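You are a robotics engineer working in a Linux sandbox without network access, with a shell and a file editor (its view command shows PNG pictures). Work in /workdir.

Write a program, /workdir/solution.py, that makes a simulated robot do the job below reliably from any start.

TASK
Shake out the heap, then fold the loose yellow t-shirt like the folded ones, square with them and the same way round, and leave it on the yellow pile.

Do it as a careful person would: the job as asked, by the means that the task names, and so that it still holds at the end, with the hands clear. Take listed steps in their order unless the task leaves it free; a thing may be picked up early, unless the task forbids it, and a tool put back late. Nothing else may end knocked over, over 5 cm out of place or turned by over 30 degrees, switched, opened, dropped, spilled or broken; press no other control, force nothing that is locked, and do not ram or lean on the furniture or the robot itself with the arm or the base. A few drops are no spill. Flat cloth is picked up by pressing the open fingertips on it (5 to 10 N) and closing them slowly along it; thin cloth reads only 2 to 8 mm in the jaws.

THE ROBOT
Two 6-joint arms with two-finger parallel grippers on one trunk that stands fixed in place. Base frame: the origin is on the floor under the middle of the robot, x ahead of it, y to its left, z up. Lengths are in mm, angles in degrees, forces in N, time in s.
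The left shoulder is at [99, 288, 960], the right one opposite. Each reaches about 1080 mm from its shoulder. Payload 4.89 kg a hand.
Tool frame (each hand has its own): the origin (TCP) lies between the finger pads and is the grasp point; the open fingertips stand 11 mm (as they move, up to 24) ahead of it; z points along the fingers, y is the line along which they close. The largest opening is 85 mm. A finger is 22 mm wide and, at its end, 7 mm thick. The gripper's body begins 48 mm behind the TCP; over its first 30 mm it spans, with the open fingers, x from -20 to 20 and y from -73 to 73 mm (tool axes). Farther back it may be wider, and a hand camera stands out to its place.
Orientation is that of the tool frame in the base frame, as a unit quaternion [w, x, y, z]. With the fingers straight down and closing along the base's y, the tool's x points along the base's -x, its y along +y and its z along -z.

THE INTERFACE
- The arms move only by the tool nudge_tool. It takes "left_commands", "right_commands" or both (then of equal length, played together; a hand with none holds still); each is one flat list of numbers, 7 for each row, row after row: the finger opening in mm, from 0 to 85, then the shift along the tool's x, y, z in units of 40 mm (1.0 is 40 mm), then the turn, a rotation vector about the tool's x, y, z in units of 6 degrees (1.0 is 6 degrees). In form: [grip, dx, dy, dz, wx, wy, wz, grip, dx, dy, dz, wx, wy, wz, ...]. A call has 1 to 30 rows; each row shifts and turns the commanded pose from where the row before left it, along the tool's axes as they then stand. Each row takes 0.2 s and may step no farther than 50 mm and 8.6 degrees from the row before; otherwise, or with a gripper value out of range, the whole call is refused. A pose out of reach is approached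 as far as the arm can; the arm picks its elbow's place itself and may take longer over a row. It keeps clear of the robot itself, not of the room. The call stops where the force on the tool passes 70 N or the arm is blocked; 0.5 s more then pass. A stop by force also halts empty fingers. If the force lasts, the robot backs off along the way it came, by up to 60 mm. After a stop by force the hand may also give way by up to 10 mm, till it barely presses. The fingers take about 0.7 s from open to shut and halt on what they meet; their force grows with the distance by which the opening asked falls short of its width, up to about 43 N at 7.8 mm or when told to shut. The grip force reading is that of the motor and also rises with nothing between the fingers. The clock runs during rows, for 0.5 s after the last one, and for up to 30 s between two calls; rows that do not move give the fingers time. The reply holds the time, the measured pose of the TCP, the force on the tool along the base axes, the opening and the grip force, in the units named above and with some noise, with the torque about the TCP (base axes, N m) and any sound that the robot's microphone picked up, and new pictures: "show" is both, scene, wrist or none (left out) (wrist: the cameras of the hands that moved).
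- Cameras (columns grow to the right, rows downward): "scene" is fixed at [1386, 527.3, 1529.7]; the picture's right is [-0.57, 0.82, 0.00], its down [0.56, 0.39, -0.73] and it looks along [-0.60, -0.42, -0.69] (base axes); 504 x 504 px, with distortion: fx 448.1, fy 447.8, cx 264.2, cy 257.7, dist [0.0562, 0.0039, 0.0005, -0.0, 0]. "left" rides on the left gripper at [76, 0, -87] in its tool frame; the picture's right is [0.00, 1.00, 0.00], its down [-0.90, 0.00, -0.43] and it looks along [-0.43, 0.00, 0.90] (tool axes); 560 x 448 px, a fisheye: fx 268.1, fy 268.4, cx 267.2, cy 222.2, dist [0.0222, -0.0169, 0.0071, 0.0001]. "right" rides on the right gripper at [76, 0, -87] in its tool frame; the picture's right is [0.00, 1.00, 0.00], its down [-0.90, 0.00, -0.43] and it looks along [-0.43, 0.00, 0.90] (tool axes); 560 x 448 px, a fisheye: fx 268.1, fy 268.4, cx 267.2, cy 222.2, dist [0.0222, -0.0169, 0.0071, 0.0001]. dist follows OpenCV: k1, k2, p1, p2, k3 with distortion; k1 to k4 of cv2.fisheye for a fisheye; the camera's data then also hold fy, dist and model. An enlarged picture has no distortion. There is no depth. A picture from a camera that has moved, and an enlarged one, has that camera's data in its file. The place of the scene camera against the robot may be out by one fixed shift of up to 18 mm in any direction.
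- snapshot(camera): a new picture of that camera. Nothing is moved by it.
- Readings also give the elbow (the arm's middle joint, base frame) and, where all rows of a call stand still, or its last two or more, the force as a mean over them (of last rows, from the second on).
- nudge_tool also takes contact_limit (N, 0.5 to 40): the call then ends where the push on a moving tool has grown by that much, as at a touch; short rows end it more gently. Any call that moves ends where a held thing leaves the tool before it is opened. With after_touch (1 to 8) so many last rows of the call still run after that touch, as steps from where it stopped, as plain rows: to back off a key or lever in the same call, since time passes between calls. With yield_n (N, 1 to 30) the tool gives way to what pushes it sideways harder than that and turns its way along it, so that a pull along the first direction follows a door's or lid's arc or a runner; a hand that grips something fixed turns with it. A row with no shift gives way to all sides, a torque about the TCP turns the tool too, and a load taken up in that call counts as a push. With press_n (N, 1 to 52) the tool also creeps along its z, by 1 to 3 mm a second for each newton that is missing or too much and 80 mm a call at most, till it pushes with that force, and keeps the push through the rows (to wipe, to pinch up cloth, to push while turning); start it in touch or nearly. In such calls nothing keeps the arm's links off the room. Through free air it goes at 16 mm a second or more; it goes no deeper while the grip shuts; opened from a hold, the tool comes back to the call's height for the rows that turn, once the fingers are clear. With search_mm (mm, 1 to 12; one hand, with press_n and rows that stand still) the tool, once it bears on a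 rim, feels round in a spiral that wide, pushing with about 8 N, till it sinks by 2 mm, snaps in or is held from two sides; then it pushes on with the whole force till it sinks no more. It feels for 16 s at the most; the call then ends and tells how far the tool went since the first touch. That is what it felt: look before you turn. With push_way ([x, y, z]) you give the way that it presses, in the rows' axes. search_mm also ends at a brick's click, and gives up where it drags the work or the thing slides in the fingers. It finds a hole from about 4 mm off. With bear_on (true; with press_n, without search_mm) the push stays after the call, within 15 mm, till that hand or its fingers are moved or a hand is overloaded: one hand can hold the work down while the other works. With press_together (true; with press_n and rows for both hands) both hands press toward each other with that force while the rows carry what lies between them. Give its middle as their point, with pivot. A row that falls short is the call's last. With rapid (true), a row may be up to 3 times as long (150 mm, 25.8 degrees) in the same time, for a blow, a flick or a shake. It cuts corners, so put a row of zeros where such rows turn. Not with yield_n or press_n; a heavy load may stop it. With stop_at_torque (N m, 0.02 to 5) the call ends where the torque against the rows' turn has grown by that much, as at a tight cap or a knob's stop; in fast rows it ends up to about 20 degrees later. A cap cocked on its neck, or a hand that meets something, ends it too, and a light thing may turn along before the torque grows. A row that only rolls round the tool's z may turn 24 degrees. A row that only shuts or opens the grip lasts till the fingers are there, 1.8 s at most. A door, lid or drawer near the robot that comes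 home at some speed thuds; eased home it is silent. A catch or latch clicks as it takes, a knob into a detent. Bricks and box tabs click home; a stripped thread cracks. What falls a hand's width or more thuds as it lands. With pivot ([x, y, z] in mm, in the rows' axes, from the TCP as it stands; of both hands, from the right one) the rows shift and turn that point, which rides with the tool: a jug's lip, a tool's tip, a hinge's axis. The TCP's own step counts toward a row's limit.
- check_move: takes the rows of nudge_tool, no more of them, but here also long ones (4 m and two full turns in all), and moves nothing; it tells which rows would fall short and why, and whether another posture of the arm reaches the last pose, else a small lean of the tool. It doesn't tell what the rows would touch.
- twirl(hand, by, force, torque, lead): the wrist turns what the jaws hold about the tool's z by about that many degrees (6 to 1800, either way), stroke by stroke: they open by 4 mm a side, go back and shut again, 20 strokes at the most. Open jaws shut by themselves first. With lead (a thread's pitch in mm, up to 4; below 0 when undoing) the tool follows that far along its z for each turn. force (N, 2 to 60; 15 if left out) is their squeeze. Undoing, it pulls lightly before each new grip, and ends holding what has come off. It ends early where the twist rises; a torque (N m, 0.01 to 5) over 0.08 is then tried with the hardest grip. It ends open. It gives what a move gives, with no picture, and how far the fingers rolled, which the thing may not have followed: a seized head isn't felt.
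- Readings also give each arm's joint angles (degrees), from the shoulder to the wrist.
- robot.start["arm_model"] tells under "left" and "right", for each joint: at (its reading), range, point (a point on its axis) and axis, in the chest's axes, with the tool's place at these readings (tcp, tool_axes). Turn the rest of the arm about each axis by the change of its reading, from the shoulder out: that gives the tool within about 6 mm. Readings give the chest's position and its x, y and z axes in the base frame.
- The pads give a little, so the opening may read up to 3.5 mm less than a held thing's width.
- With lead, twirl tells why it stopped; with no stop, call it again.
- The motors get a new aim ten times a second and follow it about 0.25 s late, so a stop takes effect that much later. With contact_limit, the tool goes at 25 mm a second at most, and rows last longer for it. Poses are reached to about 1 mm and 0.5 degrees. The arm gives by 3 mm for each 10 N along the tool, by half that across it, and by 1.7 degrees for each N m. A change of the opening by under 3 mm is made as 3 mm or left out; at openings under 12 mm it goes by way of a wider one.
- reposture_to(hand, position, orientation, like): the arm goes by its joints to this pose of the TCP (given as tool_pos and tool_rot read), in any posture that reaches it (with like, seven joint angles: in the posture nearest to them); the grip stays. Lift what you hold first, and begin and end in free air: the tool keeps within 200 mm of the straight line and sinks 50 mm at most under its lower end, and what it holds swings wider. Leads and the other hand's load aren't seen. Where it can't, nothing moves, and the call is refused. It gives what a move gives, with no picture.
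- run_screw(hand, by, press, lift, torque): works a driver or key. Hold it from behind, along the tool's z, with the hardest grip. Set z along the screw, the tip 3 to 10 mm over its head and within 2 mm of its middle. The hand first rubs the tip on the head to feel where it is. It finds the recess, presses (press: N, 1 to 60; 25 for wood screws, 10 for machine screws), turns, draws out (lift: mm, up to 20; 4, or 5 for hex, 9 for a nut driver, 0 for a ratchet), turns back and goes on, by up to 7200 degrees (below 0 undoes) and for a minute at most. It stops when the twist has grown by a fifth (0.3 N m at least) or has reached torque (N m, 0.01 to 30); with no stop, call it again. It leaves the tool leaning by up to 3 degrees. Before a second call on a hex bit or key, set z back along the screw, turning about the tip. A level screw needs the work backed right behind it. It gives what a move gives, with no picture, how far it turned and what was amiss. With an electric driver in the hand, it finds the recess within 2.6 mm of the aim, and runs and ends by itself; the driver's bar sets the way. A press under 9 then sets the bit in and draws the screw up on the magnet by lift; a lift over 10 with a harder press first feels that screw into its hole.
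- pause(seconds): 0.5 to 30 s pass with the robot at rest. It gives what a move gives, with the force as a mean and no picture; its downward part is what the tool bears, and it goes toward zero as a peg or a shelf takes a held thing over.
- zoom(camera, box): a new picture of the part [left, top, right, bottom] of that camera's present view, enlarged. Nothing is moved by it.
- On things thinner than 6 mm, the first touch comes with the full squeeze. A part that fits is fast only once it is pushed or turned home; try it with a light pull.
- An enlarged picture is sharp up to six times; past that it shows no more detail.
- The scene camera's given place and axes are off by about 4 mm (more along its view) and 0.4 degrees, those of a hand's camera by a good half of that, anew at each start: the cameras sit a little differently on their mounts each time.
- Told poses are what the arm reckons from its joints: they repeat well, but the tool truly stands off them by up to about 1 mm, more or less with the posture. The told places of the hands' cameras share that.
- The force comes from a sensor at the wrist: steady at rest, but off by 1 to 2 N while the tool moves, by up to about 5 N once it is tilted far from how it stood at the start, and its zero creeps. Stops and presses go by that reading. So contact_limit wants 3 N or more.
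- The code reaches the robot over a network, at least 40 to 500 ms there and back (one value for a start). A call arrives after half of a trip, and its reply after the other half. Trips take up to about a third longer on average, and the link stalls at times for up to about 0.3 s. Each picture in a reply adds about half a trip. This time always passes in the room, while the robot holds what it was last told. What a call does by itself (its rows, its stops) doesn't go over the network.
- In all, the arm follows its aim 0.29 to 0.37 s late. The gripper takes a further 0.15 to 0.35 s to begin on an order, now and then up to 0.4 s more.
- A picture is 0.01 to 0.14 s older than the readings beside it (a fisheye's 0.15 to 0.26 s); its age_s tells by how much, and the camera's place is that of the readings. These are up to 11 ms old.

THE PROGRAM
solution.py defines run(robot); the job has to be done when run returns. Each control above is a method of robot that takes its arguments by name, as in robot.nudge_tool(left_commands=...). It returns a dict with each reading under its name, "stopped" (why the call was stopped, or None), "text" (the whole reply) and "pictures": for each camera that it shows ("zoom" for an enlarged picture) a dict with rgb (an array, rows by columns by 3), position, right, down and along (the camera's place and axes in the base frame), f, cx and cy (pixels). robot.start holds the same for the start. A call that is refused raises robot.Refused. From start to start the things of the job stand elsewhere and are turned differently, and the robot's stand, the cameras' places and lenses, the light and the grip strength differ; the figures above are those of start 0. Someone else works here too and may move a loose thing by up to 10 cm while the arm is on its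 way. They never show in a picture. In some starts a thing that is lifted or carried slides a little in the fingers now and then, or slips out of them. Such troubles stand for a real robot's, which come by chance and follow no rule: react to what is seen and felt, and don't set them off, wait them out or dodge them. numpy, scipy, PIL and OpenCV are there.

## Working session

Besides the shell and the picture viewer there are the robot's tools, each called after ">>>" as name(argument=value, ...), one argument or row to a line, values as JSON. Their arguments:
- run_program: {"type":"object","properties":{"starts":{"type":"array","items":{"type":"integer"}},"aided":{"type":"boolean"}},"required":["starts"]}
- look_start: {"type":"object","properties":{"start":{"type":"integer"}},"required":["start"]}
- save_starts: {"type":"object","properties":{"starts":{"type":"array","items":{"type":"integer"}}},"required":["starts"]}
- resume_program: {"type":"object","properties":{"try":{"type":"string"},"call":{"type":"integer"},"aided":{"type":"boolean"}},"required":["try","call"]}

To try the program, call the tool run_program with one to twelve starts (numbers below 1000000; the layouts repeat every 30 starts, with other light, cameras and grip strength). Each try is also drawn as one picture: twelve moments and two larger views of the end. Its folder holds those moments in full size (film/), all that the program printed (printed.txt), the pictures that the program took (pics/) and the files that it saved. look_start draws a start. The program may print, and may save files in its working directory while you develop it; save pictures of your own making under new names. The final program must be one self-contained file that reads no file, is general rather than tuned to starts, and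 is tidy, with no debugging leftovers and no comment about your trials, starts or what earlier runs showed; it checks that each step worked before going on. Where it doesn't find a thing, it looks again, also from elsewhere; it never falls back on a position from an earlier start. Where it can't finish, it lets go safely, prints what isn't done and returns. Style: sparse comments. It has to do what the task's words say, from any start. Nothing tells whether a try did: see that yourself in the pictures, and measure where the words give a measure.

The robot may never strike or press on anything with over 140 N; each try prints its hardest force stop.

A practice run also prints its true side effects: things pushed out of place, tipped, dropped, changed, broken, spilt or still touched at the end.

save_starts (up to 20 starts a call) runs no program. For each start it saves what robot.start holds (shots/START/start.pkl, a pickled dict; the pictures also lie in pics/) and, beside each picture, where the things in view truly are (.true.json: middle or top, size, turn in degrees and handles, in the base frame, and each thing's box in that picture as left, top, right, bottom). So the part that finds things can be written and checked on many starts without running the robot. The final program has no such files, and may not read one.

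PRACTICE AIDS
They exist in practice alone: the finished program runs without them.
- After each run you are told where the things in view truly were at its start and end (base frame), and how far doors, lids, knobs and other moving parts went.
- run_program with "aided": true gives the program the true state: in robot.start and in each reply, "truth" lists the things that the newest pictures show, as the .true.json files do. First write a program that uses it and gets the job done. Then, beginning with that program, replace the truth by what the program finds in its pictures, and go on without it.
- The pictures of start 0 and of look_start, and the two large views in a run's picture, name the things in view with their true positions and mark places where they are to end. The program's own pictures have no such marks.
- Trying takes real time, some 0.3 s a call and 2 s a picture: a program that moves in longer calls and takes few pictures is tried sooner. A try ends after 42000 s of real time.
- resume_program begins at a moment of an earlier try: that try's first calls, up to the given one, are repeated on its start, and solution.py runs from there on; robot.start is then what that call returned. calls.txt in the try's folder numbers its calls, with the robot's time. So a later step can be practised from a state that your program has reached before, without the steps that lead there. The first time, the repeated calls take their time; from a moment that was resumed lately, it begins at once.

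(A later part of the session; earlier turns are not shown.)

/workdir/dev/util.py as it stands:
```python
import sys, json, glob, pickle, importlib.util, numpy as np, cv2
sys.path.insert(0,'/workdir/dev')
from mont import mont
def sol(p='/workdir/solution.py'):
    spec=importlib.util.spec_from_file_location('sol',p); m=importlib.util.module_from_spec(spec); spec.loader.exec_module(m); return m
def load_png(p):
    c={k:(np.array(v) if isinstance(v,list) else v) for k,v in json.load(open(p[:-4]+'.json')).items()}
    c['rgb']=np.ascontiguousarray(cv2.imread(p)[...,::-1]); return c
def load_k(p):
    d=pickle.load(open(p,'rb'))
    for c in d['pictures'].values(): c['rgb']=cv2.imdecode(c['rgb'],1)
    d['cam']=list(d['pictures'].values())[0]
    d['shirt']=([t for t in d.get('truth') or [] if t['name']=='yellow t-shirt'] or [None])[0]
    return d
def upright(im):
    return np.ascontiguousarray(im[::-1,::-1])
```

View /workdir/view/a.png

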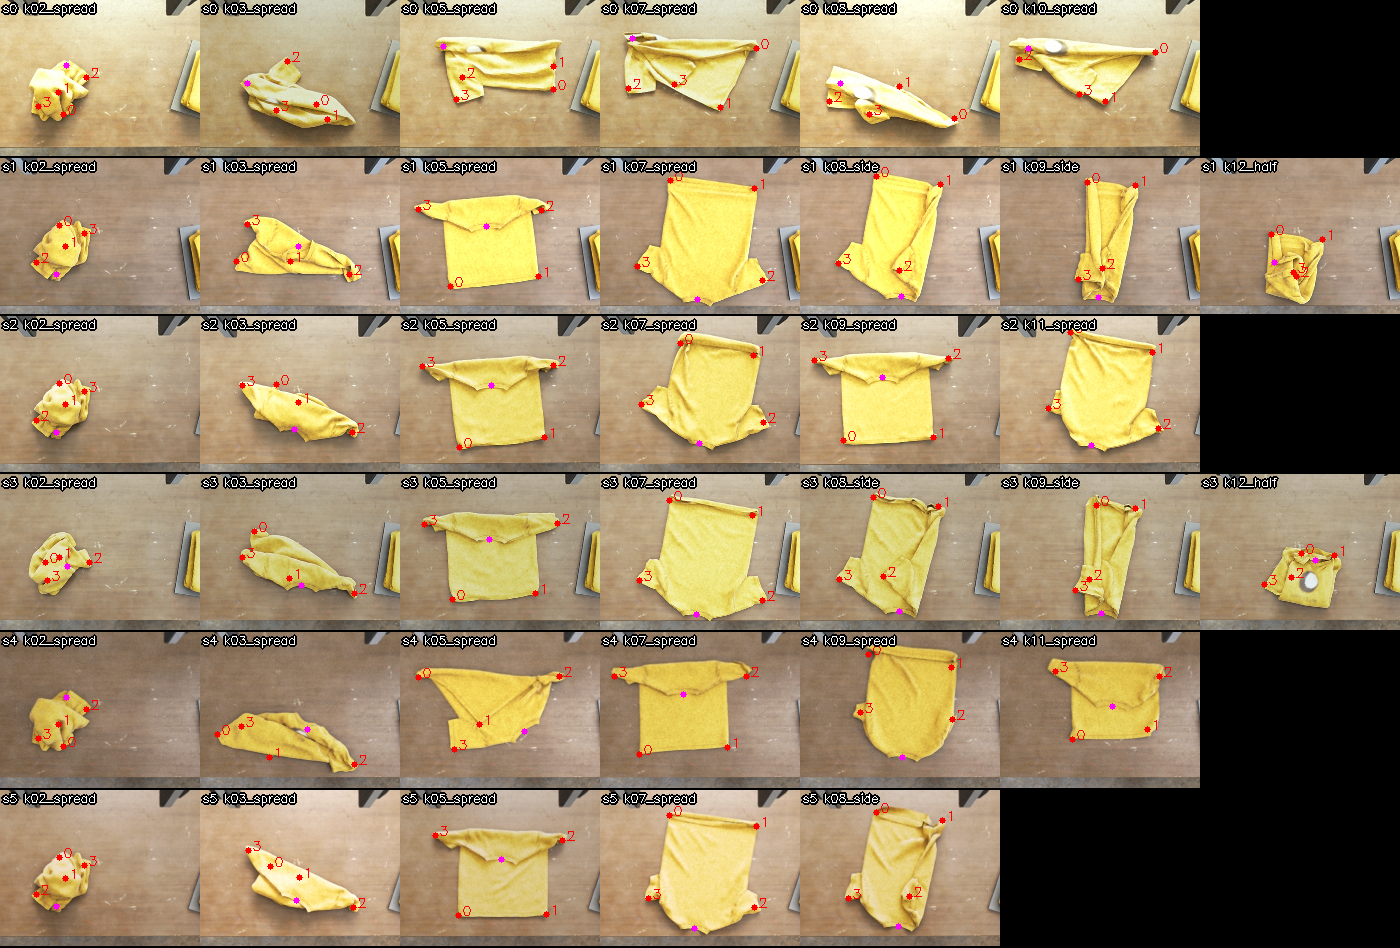

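View /workdir/view/b.png

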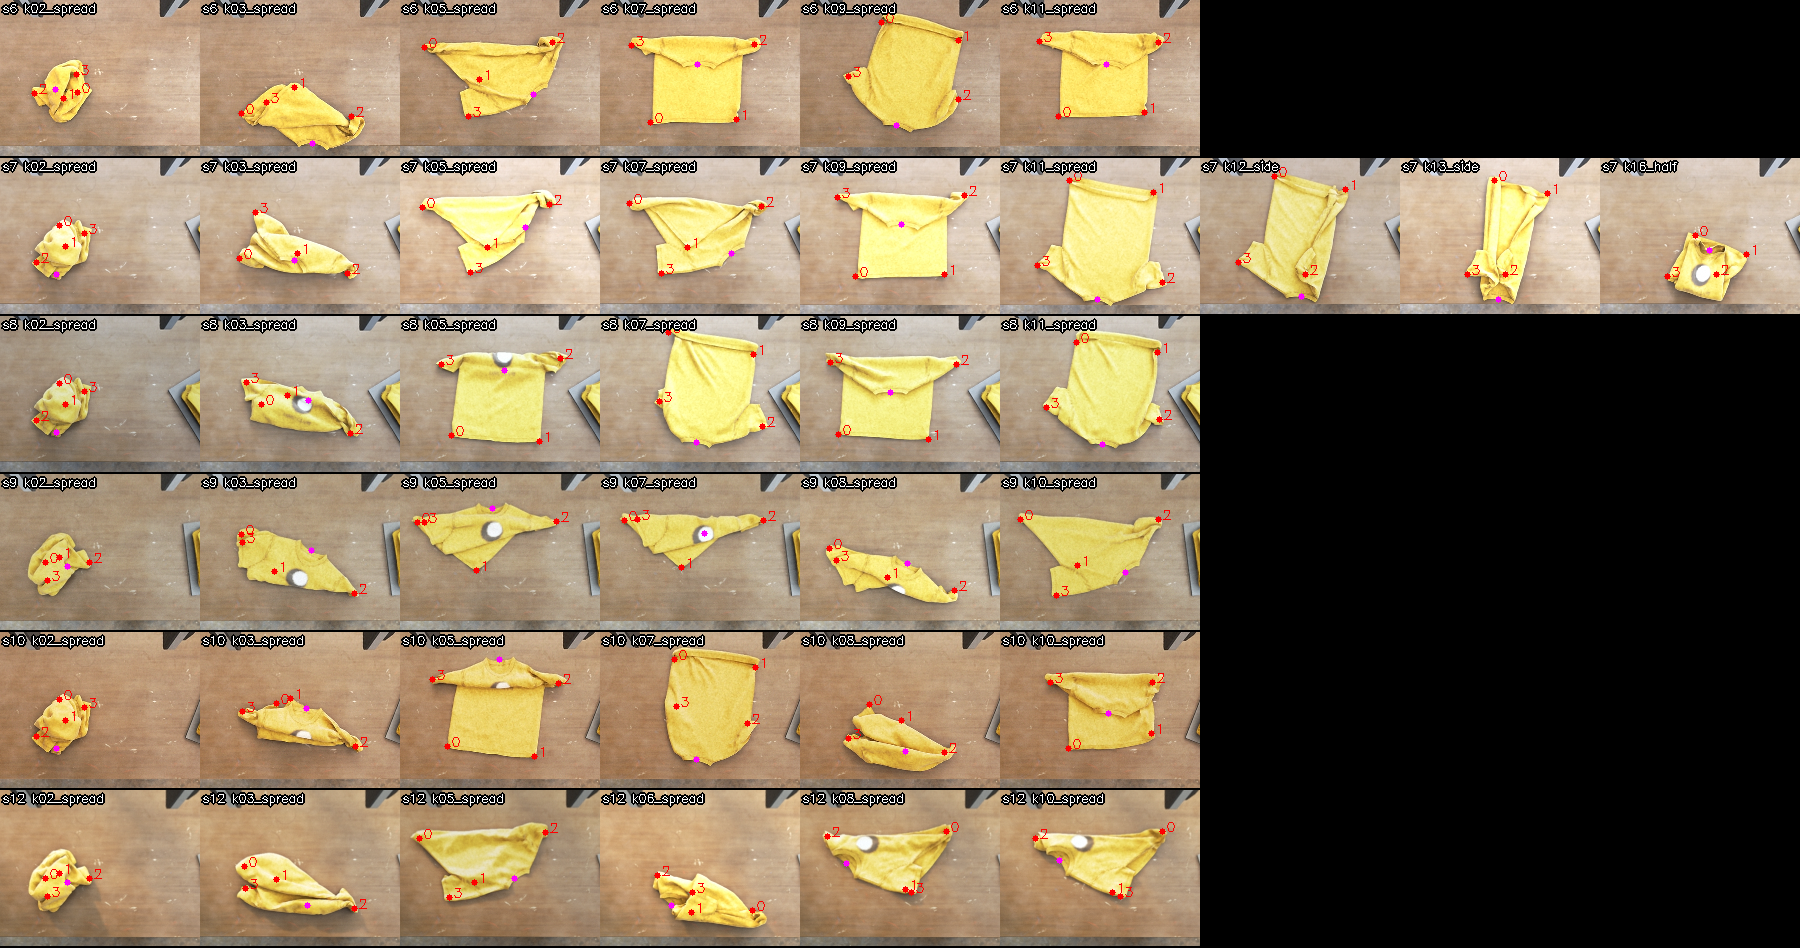

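View /workdir/start0/pics/000_scene.png

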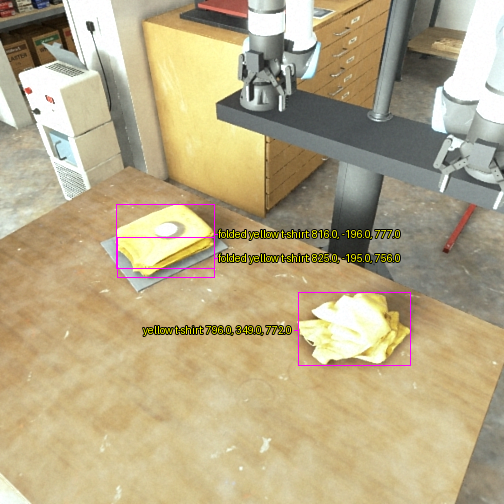

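```bash
cd /workdir; python dev/ortho.py view/a.png 4 1.4 570,1110,-80,480 runs/011_start1/k07_spread.pkl runs/011_start1/k08_side.pkl runs/011_start1/k09_side.pkl runs/011_start1/k12_half.pkl runs/011_start3/k07_spread.pkl runs/011_start3/k08_side.pkl runs/011_start3/k09_side.pkl runs/011_start3/k12_half.pkl runs/011_start7/k11_spread.pkl runs/011_start7/k12_side.pkl runs/011_start7/k13_side.pkl runs/011_start7/k16_half.pkl; cat runs/011_start3/log.txt | cut -c1-220 | grep -v "^      T" | tail -60
```

```text
  call n=11/11  t=19.9 (+2.9, real 16) l [799, 201, 1159] e2 F[0, 0, 0] g85.1 r [826, -192, 1080] e1 F[0, 0, 0] g85.1 
PIC 3 spread t=None ([[916, 367, 747], [744, 238, 742], [691, 5, 741], [822, 409, 753]], [720.0, 198.0, 753.0], 0.34, 787.0)
fit [774.4, 423.5] 249.77 226.79 0.33 788.0 hem [1.0, 0.0] neck 0.23
step ['left', 'right'] {'drop': 300, 'give': 90, 'right_end': (945, 0), 'angle': 0}
pinch left [828.8, 391.8, 758.3, 67.4, 0.0, 0.0, 60.0] right [699.8, 12.1, 758.3, 42.1, 0.0, 0.0, 60.0]
  call n=12/12  t=23.3 (+3.4, real 24) l [829, 392, 760] e0 F[0, 0, 4] g60.4 r [700, 13, 760] e1 F[0, 0, 1] g60.4 
  call n=4/8 {'press_n': 7} t=25.7 (+2.4, real 68) l [830, 391, 766] e2 F[0, -1, 3] g5.0 r [700, 12, 764] e2 F[0, -1, 3] g3.6 stopped in row 8 (right hand): the held thing left the tool; the commanded pose is now the mea
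  call n=4/4 {'press_n': 7} t=27.2 (+1.5, real 72) l [830, 392, 766] e2 F[1, 1, 6] g4.0 r [700, 13, 764] e2 F[0, 2, 9] g3.6 
  call n=10/10  t=29.9 (+2.7, real 117) l [670, 372, 1163] e2 F[0, 0, 0] g4.0 r [670, -3, 1162] e1 F[0, 0, 0] g3.6 
  call n=8/12 {'contact_limit': 4} t=32.8 (+2.9, real 135) l [669, 415, 1163] e2 F[0, -3, 0] g4.0 r [670, -47, 1163] e1 F[0, 3, 0] g3.6 stopped in row 12 (left hand): the force on the tool changed by as much as was asked
span 401.15 451.71
  call n=9/9 {'rapid': True} t=35.4 (+2.6, real 131) l [626, 452, 1080] e2 F[0, -3, 0] g4.0 r [624, 0, 1079] e1 F[0, 2, 0] g3.6 
PIC 4 hang_scene t=None ([[601, 383, 791], [608, 92, 781], [621, -8, 1057], [625, 469, 1067]], [581.0, 213.0, 1077.0], 0.19, 1095.0)
  call n=26/26  t=42.0 (+6.6, real 204) l [801, 202, 1160] e2 F[0, 0, 0] g85.1 r [825, -194, 1082] e2 F[0, 0, 0] g84.8 
PIC 5 spread t=None ([[671, 374, 750], [692, 74, 742], [944, -4, 752], [941, 472, 754]], [886.0, 238.0, 746.0], 0.69, 772.0)
fit [671.0, 217.6] 3.95 480.2 0.69 1932.0 hem [1.0, 1.0] neck 0.0
step ['left', 'right'] {'drop': 420, 'give': 25, 'right_end': array([969.4109907,  13.1256672]), 'angle': -10, 'shake': 0, 'sweep': 1}
pinch left [687.1, 359.3, 760.5, -86.1, 0.0, -0.0, 48.0] right [708.9, 83.2, 760.5, 93.9, -0.0, 0.0, 48.0]
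  call n=15/15  t=46.1 (+4.1, real 60) l [687, 361, 764] e2 F[0, 0, 3] g48.5 r [710, 82, 763] e2 F[0, 0, 4] g47.9 
  call n=8/8 {'press_n': 7} t=49.2 (+3.1, real 299) l [688, 362, 766] e2 F[2, -2, 9] g4.3 r [711, 80, 766] e2 F[1, 2, 7] g4.0 
  call n=10/10  t=51.9 (+2.7, real 225) l [694, 267, 1208] e2 F[0, 0, 0] g4.0 r [649, 16, 1209] e3 F[0, 1, 0] g4.0 
  call n=6/6 {'contact_limit': 4} t=53.8 (+1.9, real 152) l [699, 291, 1207] e2 F[-1, -2, 0] g4.0 r [643, -11, 1207] e1 F[1, 2, 0] g4.0 
span 283.03 298.03
  call n=5/5  t=55.7 (+1.9, real 120) l [590, 383, 1199] e2 F[0, -1, 1] g4.0 r [536, 91, 1198] e1 F[1, 0, 0] g4.0 
PIC 6 hang_scene t=None ([[591, 395, 1175], [535, 87, 1178], [490, 59, 853], [566, 418, 860]], [522.0, 238.0, 788.0], 0.14, 1196.0)
  call n=30/30  t=63.3 (+7.6, real 345) l [876, 231, 1064] e2 F[-1, 0, 0] g85.1 r [875, -132, 1010] e2 F[0, 0, 1] g85.1 
  call n=4/4  t=64.8 (+1.5, real 6) l [801, 200, 1159] e2 F[0, 0, 0] g84.8 r [825, -193, 1078] e2 F[0, 0, 0] g85.1 
PIC 7 spread t=None ([[1028, 310, 751], [971, 14, 764], [666, -25, 746], [737, 421, 744]], [617.0, 215.0, 742.0], 0.91, 768.0)
fit [1026.1, 145.6] 168.97 864.16 0.92 80.0 hem [1.0, 1.0] neck 0.57
pinch left [971.2, 18.6, 761.1, -54.8, 16.1, -22.9, 60.0] right [676.5, -23.5, 760.8, 68.5, 7.3, 18.6, 60.0]
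  call n=12/12  t=68.3 (+3.5, real 38) l [970, 18, 764] e2 F[0, 1, 5] g60.4 r [676, -22, 762] e2 F[0, 1, 0] g60.4 
  call n=8/8 {'press_n': 7} t=71.6 (+3.3, real 196) l [969, 20, 768] e2 F[0, 3, 12] g5.0 r [675, -24, 766] e3 F[-1, 1, 10] g3.6 
  call n=26/26  t=78.2 (+6.6, real 325) l [805, 198, 1161] e5 F[0, 0, 0] g84.8 r [826, -193, 1079] e1 F[0, 1, 0] g85.1 
PIC 8 side t=None ([[1036, 296, 752], [1003, 64, 757], [754, 262, 758], [742, 421, 747]], [627.0, 202.0, 742.0], 0.68, 781.0)
fit [1040.0, 137.4] 172.59 515.36 0.68 548.0 [[-158.0, 100.0], [-164.0, 88.0], [-171.0, 81.0], [-243.0, 68.0], [-166.0, 57.0]]
pinch left [1023.9, 278.9, 760.8, -3.4, 20.0, -1.2, 60.0] right [714.3, 356.5, 761.1, 47.6, 21.6, 23.6, 60.0]
  call n=16/16  t=82.4 (+4.2, real 41) l [1024, 280, 764] e2 F[-1, 0, 5] g60.4 r [714, 357, 764] e1 F[0, 2, 2] g60.4 
  call n=8/8 {'press_n': 7} t=85.3 (+2.9, real 112) l [1022, 280, 769] e2 F[1, 1, 7] g6.9 r [714, 355, 768] e4 F[2, 2, 7] g3.3 
  call n=27/27  t=92.5 (+7.2, real 197) l [802, 198, 1160] e3 F[-1, 0, 0] g84.8 r [829, -192, 1079] e3 F[-1, 1, 0] g85.1 
PIC 9 side t=None ([[1010, 214, 776], [999, 74, 755], [741, 240, 757], [701, 289, 751]], [619.0, 197.0, 742.0], 0.46, 781.0)
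fit [1022.6, 147.8] 168.2 461.88 0.84 712.0 [[-99.0, 105.0], [-91.0, 96.0], [-72.0, 95.0], [-71.0, 96.0], [-33.0, 95.0]]
pinch left [638.5, 272.4, 757.3, -17.8, 61.9, -19.9, 60.0] right [608.3, 128.1, 757.3, -5.8, 64.7, -6.6, 60.0]
  call n=13/13  t=96.0 (+3.5, real 27) l [638, 273, 762] e3 F[0, 0, 7] g60.1 r [608, 127, 759] e1 F[-1, 0, 4] g60.1 
  call n=8/8 {'press_n': 7, 'push_way': [0.906, -0.0, 0.423]} t=98.3 (+2.3, real 110) l [633, 275, 762] e2 F[1, -2, 5] g1.7 r [603, 128, 761] e1 F[1, 1, 8] g2.3 
  call n=23/23  t=103.7 (+5.4, real 457) l [833, 232, 783] e1 F[-1, -1, 1] g1.7 r [803, 87, 786] e2 F[0, 1, 3] g2.3 
PIC 10 half_scene t=None ([[833, 197, 751], [828, 77, 749], [751, 232, 758], [717, 327, 748]], [797.0, 138.0, 767.0], 0.28, 784.0)
  call n=13/13  t=108.8 (+5.1, real 135) l [804, 199, 1159] e5 F[0, 0, 0] g85.1 r [826, -191, 1082] e3 F[0, 0, 0] g85.1 
PIC 11 pile t=None ([[834, 197, 750], [829, 79, 748], [750, 233, 758], [723, 328, 744]], [809.0, 147.0, 772.0], 0.29, 802.0)
pile [798.0, -192.0] -7.62 773.62 0.97 64.0
PIC 12 half t=None ([[834, 197, 750], [829, 79, 748], [750, 233, 758], [723, 328, 744]], [809.0, 147.0, 772.0], 0.29, 802.0)
fit [760.1, 166.9] 349.98 219.27 0.93 6516.0
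pinch left [829.9, 245.8, 760.6, -10.0, -0.7, -3.9, 60.0] right [799.0, 70.7, 760.6, -10.0, 0.7, 3.9, 60.0]
  call n=11/11  t=112.1 (+3.3, real 43) l [832, 245, 764] e3 F[1, 0, 6] g60.7 r [800, 72, 766] e4 F[-1, 1, 7] g60.7 
  call n=8/8 {'press_n': 7} t=115.6 (+3.5, real 127) l [830, 243, 771] e3 F[0, -6, 9] g6.9 r [799, 73, 771] e1 F[2, 5, 7] g4.0 
  call n=15/15  t=119.3 (+3.7, real 132) l [686, -88, 992] e4 F[-1, -6, 0] g6.3 r [665, -262, 997] e2 F[1, 6, 0] g3.6 
PIC 13 carry_scene t=None ([[699, -111, 951], [691, -267, 971], [634, -119, 919], [680, -57, 872]], [677.0, -202.0, 974.0], 0.17, 990.0)
  call n=20/20  t=125.7 (+6.4, real 125) l [701, 202, 1053] e4 F[0, 0, 1] g85.1 r [826, -193, 1081] e2 F[0, 0, 1] g84.8 
PIC 14 end t=None ([[874, -141, 795], [868, -294, 798], [782, -128, 805], [755, -60, 742]], [876.0, -224.0, 815.0], 0.3, 834.0)
pile [771.3, -177.9] 76.65 133.23 0.98 11364.0
PIC 15 end_scene t=None ([[874, -141, 795], [868, -294, 798], [782, -128, 805], [755, -60, 742]], [876.0, -224.0, 815.0], 0.3, 834.0)
```

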